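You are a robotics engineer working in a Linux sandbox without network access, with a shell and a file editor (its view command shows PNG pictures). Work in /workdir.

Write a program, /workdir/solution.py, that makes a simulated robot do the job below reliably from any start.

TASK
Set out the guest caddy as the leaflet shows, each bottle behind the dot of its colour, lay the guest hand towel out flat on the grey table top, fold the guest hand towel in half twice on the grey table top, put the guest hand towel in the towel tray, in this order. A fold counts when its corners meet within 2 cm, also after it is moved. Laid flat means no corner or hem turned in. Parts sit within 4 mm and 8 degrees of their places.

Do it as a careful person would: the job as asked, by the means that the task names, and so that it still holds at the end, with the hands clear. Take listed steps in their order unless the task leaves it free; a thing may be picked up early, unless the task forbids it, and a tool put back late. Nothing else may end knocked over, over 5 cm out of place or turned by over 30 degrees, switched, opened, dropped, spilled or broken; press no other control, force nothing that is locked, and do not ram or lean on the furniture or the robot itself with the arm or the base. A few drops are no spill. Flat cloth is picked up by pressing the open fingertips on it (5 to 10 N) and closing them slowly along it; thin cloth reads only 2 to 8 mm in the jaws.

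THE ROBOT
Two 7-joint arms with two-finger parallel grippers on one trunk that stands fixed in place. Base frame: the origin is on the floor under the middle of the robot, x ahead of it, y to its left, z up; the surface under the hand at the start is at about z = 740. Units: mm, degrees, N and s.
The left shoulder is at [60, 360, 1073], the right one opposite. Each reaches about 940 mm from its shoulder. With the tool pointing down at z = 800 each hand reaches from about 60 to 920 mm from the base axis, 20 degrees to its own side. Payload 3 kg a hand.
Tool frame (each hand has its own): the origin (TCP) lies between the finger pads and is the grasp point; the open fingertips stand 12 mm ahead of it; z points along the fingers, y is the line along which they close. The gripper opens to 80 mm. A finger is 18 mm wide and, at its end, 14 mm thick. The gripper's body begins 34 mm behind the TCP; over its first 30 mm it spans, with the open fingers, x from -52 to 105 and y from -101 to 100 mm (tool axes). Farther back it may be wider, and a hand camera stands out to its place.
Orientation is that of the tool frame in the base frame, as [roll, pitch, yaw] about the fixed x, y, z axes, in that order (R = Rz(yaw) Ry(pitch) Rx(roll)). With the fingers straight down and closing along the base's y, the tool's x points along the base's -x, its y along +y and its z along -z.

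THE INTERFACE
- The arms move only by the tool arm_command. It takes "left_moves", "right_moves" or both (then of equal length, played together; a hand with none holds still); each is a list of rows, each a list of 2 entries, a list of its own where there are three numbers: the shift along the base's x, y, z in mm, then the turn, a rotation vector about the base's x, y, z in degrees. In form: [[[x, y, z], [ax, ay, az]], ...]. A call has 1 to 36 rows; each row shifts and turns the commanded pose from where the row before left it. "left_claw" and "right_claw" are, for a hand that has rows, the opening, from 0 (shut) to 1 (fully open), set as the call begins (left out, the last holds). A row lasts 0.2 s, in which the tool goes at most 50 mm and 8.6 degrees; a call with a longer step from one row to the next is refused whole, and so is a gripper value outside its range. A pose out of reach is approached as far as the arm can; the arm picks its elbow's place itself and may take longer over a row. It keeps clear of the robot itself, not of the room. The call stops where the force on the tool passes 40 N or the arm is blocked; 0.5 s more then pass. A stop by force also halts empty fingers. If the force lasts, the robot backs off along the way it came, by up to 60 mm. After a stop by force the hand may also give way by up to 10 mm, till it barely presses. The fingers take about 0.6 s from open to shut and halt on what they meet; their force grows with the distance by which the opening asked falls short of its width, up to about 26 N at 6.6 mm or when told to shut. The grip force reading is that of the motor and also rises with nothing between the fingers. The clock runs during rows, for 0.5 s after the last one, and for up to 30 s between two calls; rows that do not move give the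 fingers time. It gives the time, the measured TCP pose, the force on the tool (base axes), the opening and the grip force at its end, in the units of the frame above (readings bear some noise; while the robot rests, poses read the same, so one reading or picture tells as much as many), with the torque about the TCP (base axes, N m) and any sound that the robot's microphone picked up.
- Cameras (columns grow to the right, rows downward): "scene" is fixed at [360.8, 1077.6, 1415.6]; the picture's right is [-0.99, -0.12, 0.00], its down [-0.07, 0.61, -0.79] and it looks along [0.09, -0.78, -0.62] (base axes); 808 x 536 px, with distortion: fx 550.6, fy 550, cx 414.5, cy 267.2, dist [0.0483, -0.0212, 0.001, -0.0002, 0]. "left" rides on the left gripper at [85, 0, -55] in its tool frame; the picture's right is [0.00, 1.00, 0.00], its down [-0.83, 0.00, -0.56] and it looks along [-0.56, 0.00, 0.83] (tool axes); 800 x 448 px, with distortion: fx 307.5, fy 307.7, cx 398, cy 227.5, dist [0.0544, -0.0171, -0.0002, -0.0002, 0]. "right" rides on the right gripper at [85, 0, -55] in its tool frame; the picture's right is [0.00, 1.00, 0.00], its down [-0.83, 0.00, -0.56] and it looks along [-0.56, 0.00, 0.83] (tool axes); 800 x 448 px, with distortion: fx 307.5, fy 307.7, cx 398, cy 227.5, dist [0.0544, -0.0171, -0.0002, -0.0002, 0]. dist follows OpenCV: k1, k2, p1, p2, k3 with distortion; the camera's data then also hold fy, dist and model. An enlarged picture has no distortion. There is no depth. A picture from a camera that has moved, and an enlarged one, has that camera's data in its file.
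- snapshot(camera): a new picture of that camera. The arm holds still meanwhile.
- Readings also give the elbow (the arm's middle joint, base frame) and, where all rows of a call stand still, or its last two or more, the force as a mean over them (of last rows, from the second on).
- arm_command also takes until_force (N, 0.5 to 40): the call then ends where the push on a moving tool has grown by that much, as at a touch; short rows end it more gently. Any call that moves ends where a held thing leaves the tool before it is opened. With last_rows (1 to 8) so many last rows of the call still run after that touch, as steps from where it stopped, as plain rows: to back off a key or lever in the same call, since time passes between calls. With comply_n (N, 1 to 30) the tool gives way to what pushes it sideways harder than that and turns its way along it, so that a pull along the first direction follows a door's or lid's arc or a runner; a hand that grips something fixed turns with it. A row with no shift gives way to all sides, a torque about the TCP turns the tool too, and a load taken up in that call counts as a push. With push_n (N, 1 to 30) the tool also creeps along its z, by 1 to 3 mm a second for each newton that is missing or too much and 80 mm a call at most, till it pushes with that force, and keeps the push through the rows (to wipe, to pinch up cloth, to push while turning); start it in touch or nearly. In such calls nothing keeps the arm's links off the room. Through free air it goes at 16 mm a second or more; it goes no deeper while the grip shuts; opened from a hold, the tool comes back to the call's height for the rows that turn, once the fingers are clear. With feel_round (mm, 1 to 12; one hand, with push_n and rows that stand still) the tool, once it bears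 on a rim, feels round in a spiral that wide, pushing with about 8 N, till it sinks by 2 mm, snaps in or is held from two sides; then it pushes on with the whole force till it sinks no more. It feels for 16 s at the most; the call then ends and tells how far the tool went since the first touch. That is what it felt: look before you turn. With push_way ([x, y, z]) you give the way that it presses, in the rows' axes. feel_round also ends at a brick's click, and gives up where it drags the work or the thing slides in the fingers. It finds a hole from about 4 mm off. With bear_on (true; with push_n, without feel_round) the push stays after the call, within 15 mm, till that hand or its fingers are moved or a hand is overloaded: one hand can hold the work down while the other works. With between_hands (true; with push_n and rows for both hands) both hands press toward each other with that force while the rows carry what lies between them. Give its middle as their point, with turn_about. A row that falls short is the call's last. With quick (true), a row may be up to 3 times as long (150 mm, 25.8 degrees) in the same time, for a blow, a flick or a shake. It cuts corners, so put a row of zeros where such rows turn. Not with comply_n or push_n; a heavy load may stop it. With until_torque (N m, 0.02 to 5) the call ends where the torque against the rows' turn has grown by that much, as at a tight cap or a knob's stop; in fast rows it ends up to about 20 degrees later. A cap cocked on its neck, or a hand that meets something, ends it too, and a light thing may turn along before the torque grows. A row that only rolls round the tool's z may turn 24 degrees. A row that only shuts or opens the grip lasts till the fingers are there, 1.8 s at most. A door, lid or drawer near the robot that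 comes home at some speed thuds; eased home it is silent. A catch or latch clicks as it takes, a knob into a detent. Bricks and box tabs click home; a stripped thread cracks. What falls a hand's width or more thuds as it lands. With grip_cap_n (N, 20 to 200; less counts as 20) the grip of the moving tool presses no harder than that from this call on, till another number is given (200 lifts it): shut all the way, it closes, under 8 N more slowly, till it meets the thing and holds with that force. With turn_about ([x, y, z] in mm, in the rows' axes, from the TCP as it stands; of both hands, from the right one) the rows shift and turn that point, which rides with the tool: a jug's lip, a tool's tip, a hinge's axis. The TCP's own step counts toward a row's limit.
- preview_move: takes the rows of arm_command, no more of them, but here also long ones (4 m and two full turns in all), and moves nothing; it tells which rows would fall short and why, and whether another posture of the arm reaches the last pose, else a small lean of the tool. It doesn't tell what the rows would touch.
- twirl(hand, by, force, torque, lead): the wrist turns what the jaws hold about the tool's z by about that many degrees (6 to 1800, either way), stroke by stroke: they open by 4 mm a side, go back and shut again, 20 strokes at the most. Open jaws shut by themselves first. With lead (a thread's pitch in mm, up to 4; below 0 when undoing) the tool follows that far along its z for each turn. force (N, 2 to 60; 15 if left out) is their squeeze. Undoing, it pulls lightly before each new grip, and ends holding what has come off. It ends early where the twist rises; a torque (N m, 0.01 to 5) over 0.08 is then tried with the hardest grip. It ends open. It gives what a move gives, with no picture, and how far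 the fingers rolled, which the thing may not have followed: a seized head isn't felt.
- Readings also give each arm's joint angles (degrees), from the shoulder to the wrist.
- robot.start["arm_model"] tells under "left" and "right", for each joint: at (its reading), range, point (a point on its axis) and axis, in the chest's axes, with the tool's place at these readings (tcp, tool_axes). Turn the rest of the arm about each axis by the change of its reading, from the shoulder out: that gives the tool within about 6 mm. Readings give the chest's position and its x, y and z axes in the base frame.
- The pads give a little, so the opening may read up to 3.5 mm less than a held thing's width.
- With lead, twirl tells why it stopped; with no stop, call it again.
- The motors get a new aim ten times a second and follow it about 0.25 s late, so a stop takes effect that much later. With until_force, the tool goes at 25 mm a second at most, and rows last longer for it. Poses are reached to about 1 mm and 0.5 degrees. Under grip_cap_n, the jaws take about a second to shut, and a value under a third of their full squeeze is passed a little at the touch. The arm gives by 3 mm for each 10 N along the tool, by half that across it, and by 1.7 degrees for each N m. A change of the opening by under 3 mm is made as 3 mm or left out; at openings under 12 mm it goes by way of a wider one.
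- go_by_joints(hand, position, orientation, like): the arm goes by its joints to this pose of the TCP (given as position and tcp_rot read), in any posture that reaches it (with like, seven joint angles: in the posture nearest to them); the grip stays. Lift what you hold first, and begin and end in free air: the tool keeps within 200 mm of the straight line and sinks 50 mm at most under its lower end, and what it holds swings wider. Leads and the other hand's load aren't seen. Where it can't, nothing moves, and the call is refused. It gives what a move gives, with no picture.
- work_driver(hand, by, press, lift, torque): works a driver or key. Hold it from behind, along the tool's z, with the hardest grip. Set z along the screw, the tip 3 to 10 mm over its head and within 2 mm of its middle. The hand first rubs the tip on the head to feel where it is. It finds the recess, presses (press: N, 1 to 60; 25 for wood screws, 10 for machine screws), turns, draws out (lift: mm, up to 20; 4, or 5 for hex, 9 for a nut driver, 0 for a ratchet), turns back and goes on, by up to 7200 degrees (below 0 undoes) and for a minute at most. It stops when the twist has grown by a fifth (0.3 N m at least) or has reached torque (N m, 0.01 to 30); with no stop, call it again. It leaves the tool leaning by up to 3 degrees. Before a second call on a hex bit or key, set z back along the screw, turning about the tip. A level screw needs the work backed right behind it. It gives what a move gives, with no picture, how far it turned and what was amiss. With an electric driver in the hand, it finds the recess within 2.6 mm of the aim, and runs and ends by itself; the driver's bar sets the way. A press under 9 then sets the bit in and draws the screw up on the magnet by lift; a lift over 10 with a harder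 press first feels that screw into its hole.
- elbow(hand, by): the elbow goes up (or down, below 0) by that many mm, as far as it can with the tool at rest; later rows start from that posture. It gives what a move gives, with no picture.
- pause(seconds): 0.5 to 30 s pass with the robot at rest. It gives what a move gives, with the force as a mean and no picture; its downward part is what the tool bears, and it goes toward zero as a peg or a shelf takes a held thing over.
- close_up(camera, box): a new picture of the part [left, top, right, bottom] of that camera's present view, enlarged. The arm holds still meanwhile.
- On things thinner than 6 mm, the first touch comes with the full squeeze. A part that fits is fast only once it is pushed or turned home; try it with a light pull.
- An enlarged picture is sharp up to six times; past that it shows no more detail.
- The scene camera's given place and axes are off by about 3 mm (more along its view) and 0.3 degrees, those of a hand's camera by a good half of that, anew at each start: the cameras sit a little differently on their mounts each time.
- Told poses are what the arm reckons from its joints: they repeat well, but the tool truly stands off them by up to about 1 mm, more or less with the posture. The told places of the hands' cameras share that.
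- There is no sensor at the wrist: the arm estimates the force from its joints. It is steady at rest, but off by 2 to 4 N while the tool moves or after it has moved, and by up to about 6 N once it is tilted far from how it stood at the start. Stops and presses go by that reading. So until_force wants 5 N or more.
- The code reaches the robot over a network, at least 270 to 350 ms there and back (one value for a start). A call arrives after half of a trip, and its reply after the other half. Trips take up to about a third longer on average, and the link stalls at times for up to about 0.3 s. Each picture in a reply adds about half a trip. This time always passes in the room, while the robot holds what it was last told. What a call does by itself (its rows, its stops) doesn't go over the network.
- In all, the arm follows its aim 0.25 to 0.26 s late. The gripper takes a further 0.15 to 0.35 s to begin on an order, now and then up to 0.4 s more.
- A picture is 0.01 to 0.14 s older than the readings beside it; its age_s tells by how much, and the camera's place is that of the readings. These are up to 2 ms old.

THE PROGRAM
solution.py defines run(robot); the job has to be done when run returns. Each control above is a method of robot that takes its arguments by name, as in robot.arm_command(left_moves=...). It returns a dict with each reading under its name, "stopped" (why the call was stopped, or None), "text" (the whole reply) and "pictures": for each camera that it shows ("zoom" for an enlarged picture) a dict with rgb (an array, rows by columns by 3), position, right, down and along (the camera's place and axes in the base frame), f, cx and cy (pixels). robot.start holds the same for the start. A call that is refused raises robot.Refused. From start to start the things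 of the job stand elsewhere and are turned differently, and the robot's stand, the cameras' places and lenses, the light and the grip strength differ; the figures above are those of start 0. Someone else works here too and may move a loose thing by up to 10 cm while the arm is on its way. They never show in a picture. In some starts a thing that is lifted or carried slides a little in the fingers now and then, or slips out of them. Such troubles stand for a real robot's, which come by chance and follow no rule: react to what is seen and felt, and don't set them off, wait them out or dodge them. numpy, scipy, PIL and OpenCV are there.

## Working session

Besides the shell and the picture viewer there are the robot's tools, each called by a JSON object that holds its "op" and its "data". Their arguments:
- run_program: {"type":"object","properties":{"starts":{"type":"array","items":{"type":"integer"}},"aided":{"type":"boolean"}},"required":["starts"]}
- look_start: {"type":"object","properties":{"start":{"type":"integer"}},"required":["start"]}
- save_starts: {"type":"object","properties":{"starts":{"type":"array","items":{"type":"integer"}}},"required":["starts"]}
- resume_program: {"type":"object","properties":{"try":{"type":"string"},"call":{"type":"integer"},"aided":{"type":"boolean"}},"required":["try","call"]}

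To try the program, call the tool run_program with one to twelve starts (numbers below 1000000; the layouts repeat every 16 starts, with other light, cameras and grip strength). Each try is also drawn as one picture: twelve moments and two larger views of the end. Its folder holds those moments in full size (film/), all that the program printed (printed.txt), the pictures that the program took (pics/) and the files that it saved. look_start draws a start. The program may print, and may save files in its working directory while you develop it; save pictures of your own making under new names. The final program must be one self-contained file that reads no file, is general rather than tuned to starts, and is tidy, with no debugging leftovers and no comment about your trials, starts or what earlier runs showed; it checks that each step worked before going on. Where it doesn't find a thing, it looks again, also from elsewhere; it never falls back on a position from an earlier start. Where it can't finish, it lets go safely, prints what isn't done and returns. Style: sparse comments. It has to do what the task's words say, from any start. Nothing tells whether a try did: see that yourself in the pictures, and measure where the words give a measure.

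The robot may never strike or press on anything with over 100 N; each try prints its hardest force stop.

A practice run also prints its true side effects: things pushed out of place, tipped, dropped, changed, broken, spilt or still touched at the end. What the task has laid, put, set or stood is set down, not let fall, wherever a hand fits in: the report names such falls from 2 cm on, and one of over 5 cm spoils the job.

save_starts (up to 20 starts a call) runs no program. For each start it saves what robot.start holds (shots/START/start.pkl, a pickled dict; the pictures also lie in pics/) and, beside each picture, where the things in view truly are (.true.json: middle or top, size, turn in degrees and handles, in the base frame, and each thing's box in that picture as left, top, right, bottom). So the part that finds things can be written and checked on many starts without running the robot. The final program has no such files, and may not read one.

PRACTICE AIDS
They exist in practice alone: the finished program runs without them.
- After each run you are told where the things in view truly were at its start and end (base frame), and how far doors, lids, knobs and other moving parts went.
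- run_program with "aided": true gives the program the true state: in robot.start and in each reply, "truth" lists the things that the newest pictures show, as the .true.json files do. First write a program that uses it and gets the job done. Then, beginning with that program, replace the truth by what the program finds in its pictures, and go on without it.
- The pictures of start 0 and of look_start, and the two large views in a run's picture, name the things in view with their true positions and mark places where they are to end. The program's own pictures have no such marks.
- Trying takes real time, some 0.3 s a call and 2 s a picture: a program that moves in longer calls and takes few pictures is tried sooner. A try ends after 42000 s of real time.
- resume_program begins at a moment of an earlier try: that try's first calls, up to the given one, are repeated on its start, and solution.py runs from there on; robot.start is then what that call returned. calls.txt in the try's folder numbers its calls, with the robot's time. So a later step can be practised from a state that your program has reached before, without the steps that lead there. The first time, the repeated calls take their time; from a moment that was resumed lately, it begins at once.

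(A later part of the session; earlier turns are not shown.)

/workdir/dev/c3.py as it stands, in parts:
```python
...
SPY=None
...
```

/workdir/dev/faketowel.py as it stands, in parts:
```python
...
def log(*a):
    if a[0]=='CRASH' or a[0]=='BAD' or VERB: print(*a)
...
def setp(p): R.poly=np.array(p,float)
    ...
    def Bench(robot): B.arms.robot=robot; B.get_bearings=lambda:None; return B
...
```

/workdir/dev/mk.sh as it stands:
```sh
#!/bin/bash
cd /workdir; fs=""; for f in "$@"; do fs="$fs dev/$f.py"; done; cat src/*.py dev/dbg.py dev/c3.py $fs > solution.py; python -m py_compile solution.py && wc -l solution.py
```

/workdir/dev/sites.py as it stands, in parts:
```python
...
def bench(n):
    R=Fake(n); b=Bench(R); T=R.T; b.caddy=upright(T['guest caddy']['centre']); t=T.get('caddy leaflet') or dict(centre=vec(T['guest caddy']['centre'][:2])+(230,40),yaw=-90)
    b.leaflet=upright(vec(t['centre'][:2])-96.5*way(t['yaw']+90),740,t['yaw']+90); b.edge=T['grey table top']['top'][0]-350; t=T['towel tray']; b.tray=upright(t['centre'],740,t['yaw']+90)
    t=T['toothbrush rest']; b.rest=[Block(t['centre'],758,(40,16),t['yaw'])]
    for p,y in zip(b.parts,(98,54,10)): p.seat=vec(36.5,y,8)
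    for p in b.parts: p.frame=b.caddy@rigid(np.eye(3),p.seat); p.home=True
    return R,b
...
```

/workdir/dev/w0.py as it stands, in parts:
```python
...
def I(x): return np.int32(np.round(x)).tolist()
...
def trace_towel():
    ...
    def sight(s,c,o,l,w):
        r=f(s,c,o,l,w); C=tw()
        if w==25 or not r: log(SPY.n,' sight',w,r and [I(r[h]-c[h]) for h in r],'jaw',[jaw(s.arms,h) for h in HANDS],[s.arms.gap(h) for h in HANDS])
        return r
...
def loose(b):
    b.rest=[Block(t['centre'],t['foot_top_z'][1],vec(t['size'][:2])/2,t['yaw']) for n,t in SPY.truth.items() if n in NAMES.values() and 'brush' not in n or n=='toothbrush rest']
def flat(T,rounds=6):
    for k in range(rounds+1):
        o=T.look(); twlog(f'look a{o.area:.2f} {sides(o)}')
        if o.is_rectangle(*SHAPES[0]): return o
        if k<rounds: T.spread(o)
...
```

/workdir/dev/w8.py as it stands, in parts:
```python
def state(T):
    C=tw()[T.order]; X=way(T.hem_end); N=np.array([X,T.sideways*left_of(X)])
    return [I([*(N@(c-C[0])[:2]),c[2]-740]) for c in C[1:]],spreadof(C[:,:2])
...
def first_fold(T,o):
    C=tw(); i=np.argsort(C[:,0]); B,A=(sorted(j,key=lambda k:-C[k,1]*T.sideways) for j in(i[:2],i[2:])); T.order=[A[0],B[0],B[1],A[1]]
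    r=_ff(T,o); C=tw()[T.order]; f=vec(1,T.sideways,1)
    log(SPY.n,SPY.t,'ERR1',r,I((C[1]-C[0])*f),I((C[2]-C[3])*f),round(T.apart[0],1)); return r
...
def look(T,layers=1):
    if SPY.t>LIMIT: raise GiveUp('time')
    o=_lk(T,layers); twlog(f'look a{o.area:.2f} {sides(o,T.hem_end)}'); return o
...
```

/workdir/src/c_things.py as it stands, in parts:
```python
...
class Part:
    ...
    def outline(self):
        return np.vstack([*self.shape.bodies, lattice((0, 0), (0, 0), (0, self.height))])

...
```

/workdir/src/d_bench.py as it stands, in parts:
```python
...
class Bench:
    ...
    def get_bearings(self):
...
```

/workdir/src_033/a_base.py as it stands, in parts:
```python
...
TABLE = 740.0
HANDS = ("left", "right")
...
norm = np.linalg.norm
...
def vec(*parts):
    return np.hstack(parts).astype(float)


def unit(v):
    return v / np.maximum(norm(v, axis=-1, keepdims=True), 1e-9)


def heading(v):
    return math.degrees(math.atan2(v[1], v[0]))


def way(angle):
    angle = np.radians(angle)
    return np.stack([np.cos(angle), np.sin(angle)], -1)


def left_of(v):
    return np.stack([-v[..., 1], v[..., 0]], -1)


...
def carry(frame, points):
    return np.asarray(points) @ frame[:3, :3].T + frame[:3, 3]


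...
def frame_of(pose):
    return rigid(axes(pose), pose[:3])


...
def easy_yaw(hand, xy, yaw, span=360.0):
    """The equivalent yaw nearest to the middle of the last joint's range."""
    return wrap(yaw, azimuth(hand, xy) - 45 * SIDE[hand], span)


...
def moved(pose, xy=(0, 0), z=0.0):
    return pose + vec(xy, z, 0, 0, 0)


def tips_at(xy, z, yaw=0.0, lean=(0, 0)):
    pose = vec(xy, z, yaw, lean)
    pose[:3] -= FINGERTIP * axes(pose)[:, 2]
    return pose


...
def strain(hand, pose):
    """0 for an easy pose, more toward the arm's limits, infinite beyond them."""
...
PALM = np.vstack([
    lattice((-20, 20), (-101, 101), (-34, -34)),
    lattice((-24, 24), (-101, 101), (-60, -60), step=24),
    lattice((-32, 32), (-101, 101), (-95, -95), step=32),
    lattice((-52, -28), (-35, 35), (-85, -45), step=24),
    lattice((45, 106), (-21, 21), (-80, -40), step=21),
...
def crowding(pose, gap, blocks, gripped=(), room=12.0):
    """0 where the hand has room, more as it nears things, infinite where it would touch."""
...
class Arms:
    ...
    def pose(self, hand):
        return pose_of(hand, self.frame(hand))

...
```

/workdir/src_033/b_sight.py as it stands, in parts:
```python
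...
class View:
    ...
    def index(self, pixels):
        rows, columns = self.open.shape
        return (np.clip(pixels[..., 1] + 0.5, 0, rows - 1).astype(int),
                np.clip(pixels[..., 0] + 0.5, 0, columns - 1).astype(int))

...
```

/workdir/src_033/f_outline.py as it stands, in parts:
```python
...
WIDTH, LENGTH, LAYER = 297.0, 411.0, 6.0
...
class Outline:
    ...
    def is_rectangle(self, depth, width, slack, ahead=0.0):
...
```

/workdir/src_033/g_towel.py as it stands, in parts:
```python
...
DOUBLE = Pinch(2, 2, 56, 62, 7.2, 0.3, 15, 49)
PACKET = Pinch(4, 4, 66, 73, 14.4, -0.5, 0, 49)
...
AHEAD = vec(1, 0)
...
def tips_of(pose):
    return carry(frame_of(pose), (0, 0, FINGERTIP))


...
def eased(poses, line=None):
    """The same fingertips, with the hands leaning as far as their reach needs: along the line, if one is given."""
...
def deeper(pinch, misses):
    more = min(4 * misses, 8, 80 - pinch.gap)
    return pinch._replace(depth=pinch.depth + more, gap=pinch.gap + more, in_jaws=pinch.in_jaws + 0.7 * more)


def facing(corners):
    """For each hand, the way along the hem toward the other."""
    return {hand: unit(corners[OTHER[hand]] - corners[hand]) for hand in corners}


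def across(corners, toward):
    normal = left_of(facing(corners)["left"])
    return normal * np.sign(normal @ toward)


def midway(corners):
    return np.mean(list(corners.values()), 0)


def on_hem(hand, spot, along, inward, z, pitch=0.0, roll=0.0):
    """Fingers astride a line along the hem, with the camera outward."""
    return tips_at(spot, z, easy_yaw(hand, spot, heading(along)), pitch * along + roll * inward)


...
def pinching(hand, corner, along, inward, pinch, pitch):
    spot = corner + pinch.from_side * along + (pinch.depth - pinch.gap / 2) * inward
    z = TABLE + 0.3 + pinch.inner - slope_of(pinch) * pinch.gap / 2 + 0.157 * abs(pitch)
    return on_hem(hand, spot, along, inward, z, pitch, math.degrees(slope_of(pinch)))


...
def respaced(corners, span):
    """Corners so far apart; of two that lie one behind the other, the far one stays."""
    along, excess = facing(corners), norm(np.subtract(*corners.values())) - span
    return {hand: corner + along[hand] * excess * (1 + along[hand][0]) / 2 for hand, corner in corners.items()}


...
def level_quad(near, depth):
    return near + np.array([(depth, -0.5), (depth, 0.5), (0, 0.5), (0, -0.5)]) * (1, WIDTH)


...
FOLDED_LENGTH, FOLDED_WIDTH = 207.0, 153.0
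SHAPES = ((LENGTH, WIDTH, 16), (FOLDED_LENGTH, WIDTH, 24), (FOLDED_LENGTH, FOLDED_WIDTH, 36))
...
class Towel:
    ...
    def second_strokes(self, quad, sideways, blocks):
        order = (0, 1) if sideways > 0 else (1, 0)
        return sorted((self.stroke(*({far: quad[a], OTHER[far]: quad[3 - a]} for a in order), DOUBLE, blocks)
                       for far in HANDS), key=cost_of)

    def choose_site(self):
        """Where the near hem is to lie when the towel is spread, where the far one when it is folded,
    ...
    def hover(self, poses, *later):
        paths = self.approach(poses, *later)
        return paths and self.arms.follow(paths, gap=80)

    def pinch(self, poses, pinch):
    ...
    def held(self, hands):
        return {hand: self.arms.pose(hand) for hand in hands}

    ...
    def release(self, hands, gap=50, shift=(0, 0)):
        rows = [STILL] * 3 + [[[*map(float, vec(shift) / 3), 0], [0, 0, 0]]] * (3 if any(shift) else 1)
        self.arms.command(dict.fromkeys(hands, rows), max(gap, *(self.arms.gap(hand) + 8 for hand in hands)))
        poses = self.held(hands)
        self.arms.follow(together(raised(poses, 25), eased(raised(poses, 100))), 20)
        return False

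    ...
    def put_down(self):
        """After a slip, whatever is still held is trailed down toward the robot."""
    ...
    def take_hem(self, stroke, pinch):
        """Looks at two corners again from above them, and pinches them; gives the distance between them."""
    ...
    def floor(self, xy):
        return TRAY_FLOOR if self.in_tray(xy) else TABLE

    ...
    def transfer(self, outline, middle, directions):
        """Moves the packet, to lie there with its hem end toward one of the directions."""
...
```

```bash
cd /workdir; cat dev/x2t.py dev/w9.py; cat dev/dbg.py; sed -n 410,468p src/g_towel.py
```

```text
_rf=ridge_fold
def ridge_fold(T,ends,side,length,P,film):
    r=_rf(T,ends,side,length,P,film); q=level_quad(T.far-(207,0),207); d=T.sideways
    if length<350: q[q[:,1]*d<T.far[1]*d,1]=T.far[1]
    setp(q); return r
def layout(b): return n
_fz=fold_z
def fold_z(T,o,P,film):
    def f(tag):
        if tag=='landed': q=level_quad(T.far-(207,0),207); d=T.sideways; q[:,1]=np.where(q[:,1]*d>T.far[1]*d,q[:,1]-60*d,q[:,1]+90*d); setp(q)
    return _fz(T,o,P,f)

LIMIT=700
_full=run
def brushloop(robot):
    trace(Caddy,'set_out',args=False); trace(Caddy,'put_in'); trace(Caddy,'plan',args=False); trace(Caddy,'see_brush_in_hole',lambda s,v:bt(s),False)
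    trace(Caddy,'is_home',lambda s,p,v:f'{tr(p.name)} seat{s.seat(p)[:2,3]}')
    b=Bench(robot); C=Caddy(b); v=b.get_bearings(); C.read_dots(v); br=C.brush; A=b.arms
    C.set_out(v)
    fg,fl=Caddy.grasp,Caddy.let_go
    def grasp(s,p,h,pose):
        r=fg(s,p,h,pose); b.eyes.look(h); log('    gripped',r,A.gap(h),I(A.pose(h)-vec(s.seat(br)[:3,3],0,0,0)),bt(s)); return r
    def let_go(s,h):
        b.eyes.look(h); log('    placed',I(A.pose(h)-vec(s.seat(br)[:3,3],0,0,0)),I(A.now[h+'_contact_force']),bt(s)); fl(s,h)
    Caddy.grasp,Caddy.let_go=grasp,let_go
    while SPY.t<LIMIT+60 and br.home:
        seat=C.seat(br); yaw=rnd.choice([45,-45,90,180,20,0]); R=turn(*(rnd.choice([3,5])*way(rnd.uniform(0,360)))); ab=carry(seat,(0,0,13))
        goal=rigid(R,ab-R@ab)@seat@upright((0,0),0,yaw); log('PERTURB',yaw,np.degrees(R[:2,2]))
        plan=C.checked(C.options(br,br.frame,[goal],C.obstacles(br)))
        if plan and A.travel(plan.hand,moved(plan.pick,z=HOVER)) and fg(C,br,plan.hand,plan.pick):
            A.move(plan.hand,moved(plan.pick,z=2),moved(plan.place,z=2),step=5); A.settle(plan.hand,plan.place); fl(C,plan.hand)
        C.right_brush()
@guarded
def run(robot):
    y=[t for t in robot.start['truth'] if t['name']=='towel tray' and 'centre' in t]; y=vec(y[0]['centre'][:2]) if y else vec(0,0)
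    if any(norm(y-p)<12 for p in ((681,420),(449,557),(603,386),(592,119))):
        globals()['LIMIT']=800; return _full(robot._r)
    trace_towel()
    b=Bench(robot); b.get_bearings(); loose(b); T=Towel(b)
    try:
        while 1: r=T.put_away(); log(SPY.n,SPY.t,'DONE',r); T.redone=0; T.shunned=[]
    except GiveUp as e: log('GIVEUP',e)
import time
np.set_printoptions(suppress=True,precision=1,linewidth=200)
def log(*a):
    with open('log.txt','a') as f: f.write(' '.join(map(str,a))+'\n')
class Spy:
    def __init__(s,r): s._r=r; s.start=r.start; s.Refused=r.Refused; s.truth={}; s.n=0; s.t=0; s.note(r.start)
    def note(s,r):
        for t in r.get('truth') or []:
            if 'centre' in t or t['name']=='grey table top': s.truth[t['name']]=t
        s.seen=[t['name'] for t in r.get('truth') or []]
    def __getattr__(s,n):
        f=getattr(s._r,n)
        def g(**k):
            try: r=f(**k)
            except s.Refused as e:
                log('  REFUSED',n,e); raise
            s.n+=1; s.t=r.get('t',s.t)
            if 'pictures' in r and r['pictures']:
                s.note(r)
                if r.get('truth'):
                    import json; json.dump(r['truth'],open(f'truth_{s.n:03d}.json','w'))
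            if n=='preview_move':
                if 'every row is' not in r['text']: log('  PREVIEW',s.n,r['text'][:260])
            elif r.get('stopped'): log('  STOP',s.n,s.t,r['stopped'][:160])
            for a in r:
                if 'out of reach' in a: log('  SHORT',s.n,s.t,a,r[a])
            return r
        return g

def guarded(f):
    def run(robot):
        global SPY
        SPY=Spy(robot)
        try: f(SPY)
        except Exception:
            import traceback; log('CRASH',traceback.format_exc()[-900:])
    return run
        poses = self.packet and outline.is_rectangle(*SHAPES[2], self.hem_end) and self.take_corner(outline)
        if not poses:
            poses = self.plain_grip(outline, outline.points[np.argmax(outline.points @ (1, self.sideways))])
            if not poses:
                raise GiveUp("the towel is out of reach")
            if not self.pleat(poses):
                return
        (hand, pose), self.packet = *self.held(poses).items(), False
        lifted, steps = [eased({hand: moved(pose, z=z)}) for z in (60, 300)], self.diagonal(hand)
        if not (self.carry(*lifted, *swing(lifted[1], steps[0]), step=35) and self.carry(*steps[1:])):
            return self.put_down()
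        self.where = self.near + (180, 0)
        self.release(poses)

    def drag(self, outline, spot, shift):
        """Draws the cloth near the spot over the table."""
        poses = self.plain_grip(outline, spot)
        if poses and self.pleat(poses):
            lifted = raised(self.held(poses), 12)
            self.carry(lifted, eased({hand: moved(pose, shift) for hand, pose in lifted.items()}), step=15)
            self.release(poses, 70)
        return poses is not None

    def draw_in(self, outline, first, second):
        """Draws a hem that can't be pinched to where both hands have room at it."""
        blocks, ends, shifts = self.bench.blocks(), np.array([first.at, second.at]), lattice((-160, 160), (-160, 160), step=20)
        places, body = ends + shifts[:, None], outline.points[::10] + 0.7 * shifts[:, None]
        room, clear = (np.min([block.beside(points) for block in blocks], (0, 2)) for points in (places, body))
        outside = places - places.clip((max(self.bench.edge + 50, 385), -270), (700, 270))
        cost = (norm(shifts, axis=1) + 3 * norm(outside, axis=2).sum(1) + 4 * (70 - room).clip(0) + 4 * (10 - clear).clip(0)
                + 8 * (self.bench.edge + 15 - body[..., 0].min(1)).clip(0))
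        shift = shifts[np.argmin(cost + 1000 * (norm(shifts, axis=1) < 35))]
        self.hint = ends + shift, -2.5
        return self.drag(outline, ends.mean(0) + 65 * left_of(unit(second.at - first.at)), shift + 30 * unit(shift))

    def draw_aside(self):
        """Draws the towel away from the caddy, and off the parts that it covers."""
        outline, middle = self.look(), self.bench.caddy[:2, 3]
        nearest = outline.points[norm(outline.points - middle, axis=1).argmin()]
        away = unit(unit(outline.middle - nearest) + (0, 1))
        self.drag(outline, nearest + 95 * unit(outline.middle - nearest), 130 * away)

    def spread(self, outline):
        """One round toward a flat towel: it is laid by the likeliest hem."""
        (spots, weight), self.hint = self.hint, ([], 0)

        def doubt(hem):
            return hem[0] + weight * all(any(norm(end.at - spot) < 75 for spot in spots) for end in hem[1:])

        pinch, hems = deeper(SINGLE, self.misses), sorted(outline.hems(), key=doubt)[:8]
        if outline.is_rectangle(*SHAPES[1]) and self.peels < 2:
            pinch, hems = TOP_LAYER._replace(outer=TOP_LAYER.outer + 1 + 2 * self.peels), [(0, *outline.end_corners(self.hem_end))]
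            self.peels += 1
        elif self.packet or any(outline.is_rectangle(*SHAPES[1], ahead) for ahead in (0, 90)):
            hems = []
        if self.misses > 3 or self.misses and outline.points[:, 0].min() < self.bench.edge:
            hems = []
        for hem in hems:
            ends, second_best = hem[1:], doubt(hem) > doubt(hems[0]) + 0.7
```

```bash
cd /workdir; cat > dev/x4.py <<'E'
LIMIT=200
SET_ASIDE=11.0
def fold2(T,o,roll):
    A=T.arms; pinch=deeper(DOUBLE,T.misses); lead='left' if T.sideways>0 else 'right'; blocks=T.bench.blocks()
    farof=lambda s:max(HANDS,key=lambda h:s.starts[h][0])
    strokes=sorted(T.second_strokes(o.quad(),T.sideways,blocks),key=lambda s:s.cost+30*(farof(s)!=lead))
    def rolled(s,corners,back,z,roll):
        far=farof(s); along=facing(corners); onward=across(corners,midway(s.targets)-midway(s.starts))
        poses={h:on_hem(h,corners[h]+pinch.from_side*along[h]-back*onward,along[h],onward,z,s.pitches[h],-roll*(h==far)) for h in HANDS}
        poses[far]=moved(poses[far],z=max(0,TABLE+8-carry(frame_of(poses[far]),PALM)[:,2].min()))
        return poses
    def fits(s,r):
        ps=[rolled(s,s.targets,b,TABLE+z,r) for b,z in((95,95),(49,30))]
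        return s.cost<math.inf and all(strain(h,p[h])+crowding(p[h],50,blocks)<math.inf for p in ps for h in HANDS) and T.hover(s.picks,*ps)
    stroke,roll=next(((s,r) for r in (roll,roll-10,roll-20,0) for s in strokes if fits(s,r)),(None,0))
    if not stroke: log('no stroke'); return False
    span=T.take_hem(stroke,pinch)
    if not span: return False
    targets=stroke.targets; onward=across(targets,midway(targets)-midway(stroke.starts)); flap,low=WIDTH/2-pinch.in_jaws,TABLE+30
    def arc(along,up,roll=0):
        poses=rolled(stroke,{h:c-(4,5*T.sideways) for h,c in respaced(targets,span-2).items()},WIDTH/2-along*flap,low+up*flap,roll)
        return poses if roll or up<.3 else eased(poses,onward)
    if not T.carry({h:moved(p,15*onward,40) for h,p in T.held(HANDS).items()},arc(-.55,.65),arc(-.05,.92),arc(.35,.82)): return T.put_down()
    seen=T.sight(targets,onward,2,40); log('   seen',seen and [I(seen[h]-targets[h]) for h in HANDS]); targets=seen or targets; onward=across(targets,onward)
    if not T.carry(arc(.55,.66,roll),arc(.82,.25,roll),arc(.95,.06,roll),arc(1,0,roll),arc(1,0,roll),step=18): log('lost'); return T.put_down()
    T.bench.eyes.look(farof(stroke)); log('   roll',roll,'far',farof(stroke),farof(stroke)==lead,I(tips_of(A.pose(farof(stroke)))[2]-740),'held',*state(T))
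    T.release(HANDS,54,24*onward)
    T.where,T.hem_end,T.peels,T.packet=midway(targets)-WIDTH/4*onward,0.0,0,True
    return True
V=dict(skew=0,dist=55)
def ways_to_move(self, outline, middle, directions):
    quad, blocks = outline.quad(self.hem_end), self.bench.blocks(hollow=True)
    along, under = unit(quad[1] - quad[0]), self.floor(outline.middle) - TABLE
    inward, hanging, end = left_of(along), FOLDED_LENGTH - PACKET.in_jaws, FOLDED_LENGTH / 2 - PACKET.in_jaws - 8
    aside = self.sideways * (norm(quad[1] - quad[0]) / 2 - V['dist'])
    spot = quad[:2].mean(0) + aside * along; al=way(heading(along)-V['skew']*self.sideways); spot=spot-30*(left_of(al)-inward)
    for hand, sense, onward in itertools.product(HANDS, (1, -1), directions):
        picks = [moved(pinching(hand, spot, sense * al, left_of(al), PACKET, pitch), z=under) for pitch in range(-18, 19, 6)]
        cost, pick = min(((strain(hand, pose) + abs(pose[4:] @ al) + crowding(moved(pose, z=3), PACKET.gap, blocks), pose) for pose in picks), key=cost_of)
        yaw = easy_yaw(hand, middle, pick[3] + heading(onward) - heading(-inward) + 4 * self.sideways*(76-V['dist'])/21)
        steps = [eased({hand: moved(pick, (back * hanging + 25) * inward, up * hanging + 35)}) for back, up in ((0.03, 0), (0.2, 0.5), (0.4, 1.2))]
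        steps += [eased({hand: tips_at(middle + (aside - 14 * self.sideways*(76-V['dist'])/21) * left_of(onward) + (end - back * hanging) * onward, self.floor(middle) + 28 + up * hanging, yaw)}, onward)
                  for back, up in ((1.05, 1.25), (1.03, 0.88), (0.82, 0.65), (0.42, 0.3), (0.18, 0.08), (0, 0))]
        cost += sum(strain(hand, step[hand]) + 0.2 * norm(step[hand][4:]) for step in steps[3:]) / 3 + 0.05 * abs(yaw - pick[3])
        yield cost + norm(steps[-1][hand][4:]), onward, {hand: pick}, steps
Towel.ways_to_move=ways_to_move
TRAYS={0:(496,592),1:(702,367),2:(577,376),3:(488,505),4:(681,420),5:(592,119),6:(644,351),7:(634,421),8:(646,365),9:(629,373),10:(710,374),11:(575,299),12:(583,475),13:(393,395),14:(449,557),15:(603,386)}
def layout(b):
    t=SPY.truth.get('towel tray')
    if not t and b.tray is None: return 12
    c=vec(t['centre'][:2]) if t else b.tray[:2,3]
    return min(TRAYS,key=lambda k:norm(c-TRAYS[k]))
@guarded
def run(robot):
    trace_towel(); b=Bench(robot); b.get_bearings(); loose(b); T=Towel(b); A=b.arms; L=layout(b); k=[0,1,2,3,6,7,9,10,11,12,14,15,4,5,8,13].index(L)
    T.choose_site(); o=flat(T,2)
    if not o: return
    globals()['LIMIT']=400
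    T.scatter=lambda s,l:(T.look(2),0)[1]
    if not T.first_fold(o): return
    o=T.look(2)
    if not o.is_rectangle(*SHAPES[1]): return
    for _ in range(2):
        if fold2(T,o,[45,55,35][k%3]): break
        o=T.look(2)
        if not o.is_rectangle(*SHAPES[1]): return
    else: return
    o=T.look(4); log(SPY.n,SPY.t,'ERR2',*state(T))
    vs=[(20,55),(-20,55),(0,32),(20,55),(-20,55),(0,76)]
    for j in range(3):
        if SPY.t>265 or not o.is_rectangle(*SHAPES[2],T.hem_end): return
        V['skew'],V['dist']=vs[(k//2+j*(1+k%2))%6]
        if T.transfer(o,T.far-(105,-40*T.sideways),[AHEAD]): o=T.look(4); log(SPY.n,SPY.t,'ERR3',dict(V),*state(T))
        else: o=T.look(4)
E
cat > dev/x4t.py <<'E'
def layout(b): return n
_f2=fold2
def fold2(T,o,roll):
    r=_f2(T,o,roll); q=level_quad(T.far-(207,0),207); d=T.sideways; q[q[:,1]*d<T.far[1]*d,1]=T.far[1]; setp(q); return r
E
cd dev; cat faketowel.py | head -70; timeout 400 python faketowel.py w0.py,w8.py,x4.py,x4t.py 6 -v 2>&1 | tail -30
```

```text
# smoke test of a towel experiment: python dev/faketowel.py exp.py layouts...
exec(open('/workdir/dev/sites.py').read())
exp=sys.argv[1]
for f in('dbg.py','c3.py'): exec(open('/workdir/dev/'+f).read())
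def log(*a):
    if a[0]=='CRASH' or a[0]=='BAD' or VERB: print(*a)
VERB='-v' in sys.argv
for e in exp.split(','): exec(compile(open('/workdir/dev/'+e).read(),e,'exec'))
_Bench=Bench; _follow=Arms.follow
def follow(s,paths,*a,**k):
    for h,ps in paths.items():
        ps=[s.pose(h)]+list(ps)
        for a0,b0 in zip(ps,ps[1:]):
            bad=[p for p in np.linspace(a0,b0,5)[1:] if strain(h,p)==math.inf or crowding(p,50,B.blocks())==math.inf and p[2]>775]
            if bad: log('BAD',[f.name for f in traceback.extract_stack()[-6:-1] if f.name!='g'][-3:],h,bad[0],round(stretch(h,bad[0])),round(bad[0][3]-azimuth(h,bad[0])+45*SIDE[h])); break
    return _follow(s,paths,*a,**k)
import traceback; Arms.follow=follow
def after(name,fn,before=False):
    f=getattr(Towel,name)
    def g(s,*a,**k):
        if before: fn(s,*a)
        r=f(s,*a,**k)
        if not before: fn(s,*a)
        return r
    setattr(Towel,name,g)
def setp(p): R.poly=np.array(p,float)
after('lay',lambda s,*a:setp(level_quad(s.near,411)))
def pulled(s,st,p,*a):
    if p.layers==1: setp(level_quad(s.far-(207,0),207))
after('take_hem',pulled)
def half(s,st,p,*a):
    if p.layers==4: setp(level_quad(s.far-(207,0),207))
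    if p.layers==2: d=s.sideways; q=level_quad(s.far-(207,0),207); q[q[:,1]*d<s.far[1]*d,1]=s.far[1]; setp(q)
after('turn_over',half)
def snapshot(s,camera,f=Fake.snapshot):
    r=f(s,camera); p=r['pictures'][camera]; v=View(p); im=np.full((448,800,3),150,np.uint8)
    pts=np.vstack([np.linspace(a,b,30) for a,b in zip(s.poly,np.roll(s.poly,-1,0))]); cv2.fillPoly(im,[np.int32(v.pixels(at_height(pts,746)).clip(-3000,3000))],(125,90,150))
    p['rgb']=np.uint8(im*B.eyes.tint[camera]); c=at_height(np.resize(s.poly,(4,2)),743).tolist()
    SPY.truth['guest hand towel']=dict(own_corners=c,lies_open=1,top_z=750); return r
Fake.snapshot=snapshot
for n in [int(a) for a in sys.argv[2:] if a.isdigit()]:
    Bench=_Bench; R,B=bench(n); R.parts=[]; t=R.T['guest hand towel']; C=np.array(t['own_corners'],float)[:,:2]; a=heading(C[3]-t['centre'][:2]); R.poly=C[3]+np.array([(0,0),(-165,150),(-285,20),(-270,-30),(-190,-50),(-218,-120),(-150,-125),(-60,-50)])@turn(z=a)[:2,:2].T
    def Bench(robot): B.arms.robot=robot; B.get_bearings=lambda:None; return B
    print('layout',n); run(R); print('  t',round(R.t))
16 0.0 draw_taut 110.00 -> 188.00   
23 0.0 look a1.01 [413, 300, 413, 300] [[827, -126, 743], [827, 170, 743], [416, 170, 743], [416, -126, 743]] 1 750
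23 0.0 look a1.01 [413, 300, 413, 300] [[827, -126, 743], [827, 170, 743], [416, 170, 743], [416, -126, 743]] 1 750
34 0.0 pinch -> True  L1/1 d34 gap[11, 11] [([2.2, 0.0], 0), ([2.2, 0.0], 0)] pitch[0, 0] at[[430, 152], [427, -108]] 
40  sight 25 [[1, -1], [1, 1]] jaw [[], []] [11, 11]
46 0.0 look a0.50 [206, 295, 206, 295] [[616, -166, 743], [616, 130, 743], [409, 130, 743], [409, -166, 743]] 1 750
46 0.0 ERR1 1 [-207, 0, 0] [-207, 0, 0] 0
48 0.0 look a0.49 [206, 295, 206, 295] [[616, -166, 743], [616, 130, 743], [409, 130, 743], [409, -166, 743]] 1 750
BAD ['fold2', 'take_hem', 'pinch'] left [ 604.7 -144.9  799.5 -180.9   -6.     5.3] 687 -93
BAD ['fold2', 'take_hem', 'pinch'] left [ 604.7 -144.9  791.  -180.9   -6.     5.3] 687 -93
BAD ['fold2', 'take_hem', 'pinch'] left [ 604.7 -144.9  762.9 -180.9   -6.     5.3] 691 -93
59 0.0 pinch -> True  L2/2 d56 gap[11, 11] [([6.9, 0.8], 0), ([9.6, 3.7], 0)] pitch[6, 24] at[[605, -145], [416, -142]] 
   seen [[5, 0], [-4, 4]]
   roll 55 far left True 66 held [[-207, 0, 3], [-207, -297, 3], [0, -297, 3]] 362
BAD ['fold2', 'fold2', 'release'] left [ 600.7  111.   819.3 -181.    -6.9  -54.9] 497 -111
70 0.0 look a0.23 [198, 143, 197, 142] [[616, -18, 743], [616, 130, 743], [409, 130, 743], [409, -18, 743]] 1 750
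70 0.0 ERR2 [[-207, 0, 3], [-207, -148, 3], [0, -148, 3]] 255
80 0.0 pinch -> True  L4/4 d66 gap[11] [([13.4, -0.1], 0)] pitch[0] at[[580, 97]] 
85 0.0 transfer -> True   
88 0.0 look a0.23 [197, 143, 198, 142] [[616, -18, 743], [616, 130, 743], [409, 130, 743], [409, -18, 743]] 1 750
88 0.0 ERR3 {'skew': 0, 'dist': 32} [[-207, 0, 3], [-207, -148, 3], [0, -148, 3]] 255
98 0.0 pinch -> True  L4/4 d66 gap[11] [([13.4, -0.1], 0)] pitch[0] at[[580, 71]] 
103 0.0 transfer -> True   
106 0.0 look a0.23 [197, 143, 198, 142] [[616, -18, 743], [616, 130, 743], [409, 130, 743], [409, -18, 743]] 1 750
106 0.0 ERR3 {'skew': 20, 'dist': 55} [[-207, 0, 3], [-207, -148, 3], [0, -148, 3]] 255
116 0.0 pinch -> True  L4/4 d66 gap[11] [([13.4, -0.1], 0)] pitch[0] at[[580, 73]] 
121 0.0 transfer -> True   
124 0.0 look a0.23 [197, 143, 198, 142] [[616, -18, 743], [616, 130, 743], [409, 130, 743], [409, -18, 743]] 1 750
124 0.0 ERR3 {'skew': -20, 'dist': 55} [[-207, 0, 3], [-207, -148, 3], [0, -148, 3]] 255
  t 400
```

```bash
cd /workdir; sed -i 's/for b,z in((95,95),(49,30))\]/for b,z in((95,95),(49,30),(22,30))]/' dev/x4.py; cd dev; timeout 500 python faketowel.py w0.py,w8.py,x4.py,x4t.py 6 0 11 -v 2>&1 | grep -E "layout|BAD|roll|CRASH|no stroke"; cd ..; dev/mk.sh w0 w8 x4
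```

```text
layout 6
BAD ['fold2', 'take_hem', 'pinch'] left [ 604.7 -144.9  799.5 -180.9   -6.     5.3] 687 -93
BAD ['fold2', 'take_hem', 'pinch'] left [ 604.7 -144.9  791.  -180.9   -6.     5.3] 687 -93
BAD ['fold2', 'take_hem', 'pinch'] left [ 604.7 -144.9  762.9 -180.9   -6.     5.3] 691 -93
   roll 0 far left True 30 held [[-207, 0, 3], [-207, -297, 3], [0, -297, 3]] 362
layout 0
CRASH oke,roll=next(((s,r) for r in (roll,roll-10,roll-20,0) for s in strokes if fits(s,r)),(None,0))
    stroke,roll=next(((s,r) for r in (roll,roll-10,roll-20,0) for s in strokes if fits(s,r)),(None,0))
    ps=[rolled(s,s.targets,b,TABLE+z,r) for b,z in((95,95),(49,30),(22,30))]
  File "x4.py", line 9, in rolled
    poses={h:on_hem(h,corners[h]+pinch.from_side*along[h]-back*onward,along[h],onward,z,s.pitches[h],-roll*(h==far)) for h in HANDS}
layout 11
   roll 15 far left True 30 held [[-207, 0, 3], [-207, -297, 3], [0, -297, 3]] 362
2524 solution.py
```

```bash
cd /workdir; python - <<'E'
p='dev/x4.py'; s=open(p).read()
s=s.replace("""        poses[far]=moved(poses[far],z=max(0,TABLE+8-carry(frame_of(poses[far]),PALM)[:,2].min()))
""","""        up=next((u for u in range(0,70,3) if all(crowding(moved(poses[far],d*onward,u-4),54,blocks)<math.inf for d in(0,26))),70)*(roll>0)
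        reach=math.sqrt(max(0,99**2-(z+up-TABLE-30)**2))
        poses[far]=moved(poses[far],-max(0,148-back-reach)*onward,up)
""")
s=s.replace("""    def fits(s,r):
""","""    def fits(s,r):
        if s.cost==math.inf: return False
""").replace("((95,95),(49,30),(22,30))","((95,95),(49,30))")
open(p,'w').write(s)
E
cd dev; timeout 500 python faketowel.py w0.py,w8.py,x4.py,x4t.py 6 0 11 2 -v 2>&1 | grep -E "layout|BAD|roll|CRASH|no stroke"; cd ..; dev/mk.sh w0 w8 x4
```

```text
layout 6
BAD ['fold2', 'take_hem', 'pinch'] left [ 604.7 -144.9  799.5 -180.9   -6.     5.3] 687 -93
BAD ['fold2', 'take_hem', 'pinch'] left [ 604.7 -144.9  791.  -180.9   -6.     5.3] 687 -93
BAD ['fold2', 'take_hem', 'pinch'] left [ 604.7 -144.9  762.9 -180.9   -6.     5.3] 691 -93
   roll 55 far left True 84 held [[-207, 0, 3], [-207, -297, 3], [0, -297, 3]] 362
layout 0
   roll 45 far left True 63 held [[-207, 0, 3], [-207, -297, 3], [0, -297, 3]] 362
layout 11
   roll 35 far left True 63 held [[-207, 0, 3], [-207, -297, 3], [0, -297, 3]] 362
layout 2
   roll 35 far left True 33 held [[-207, 0, 3], [-207, -297, 3], [0, -297, 3]] 362
2527 solution.py
```

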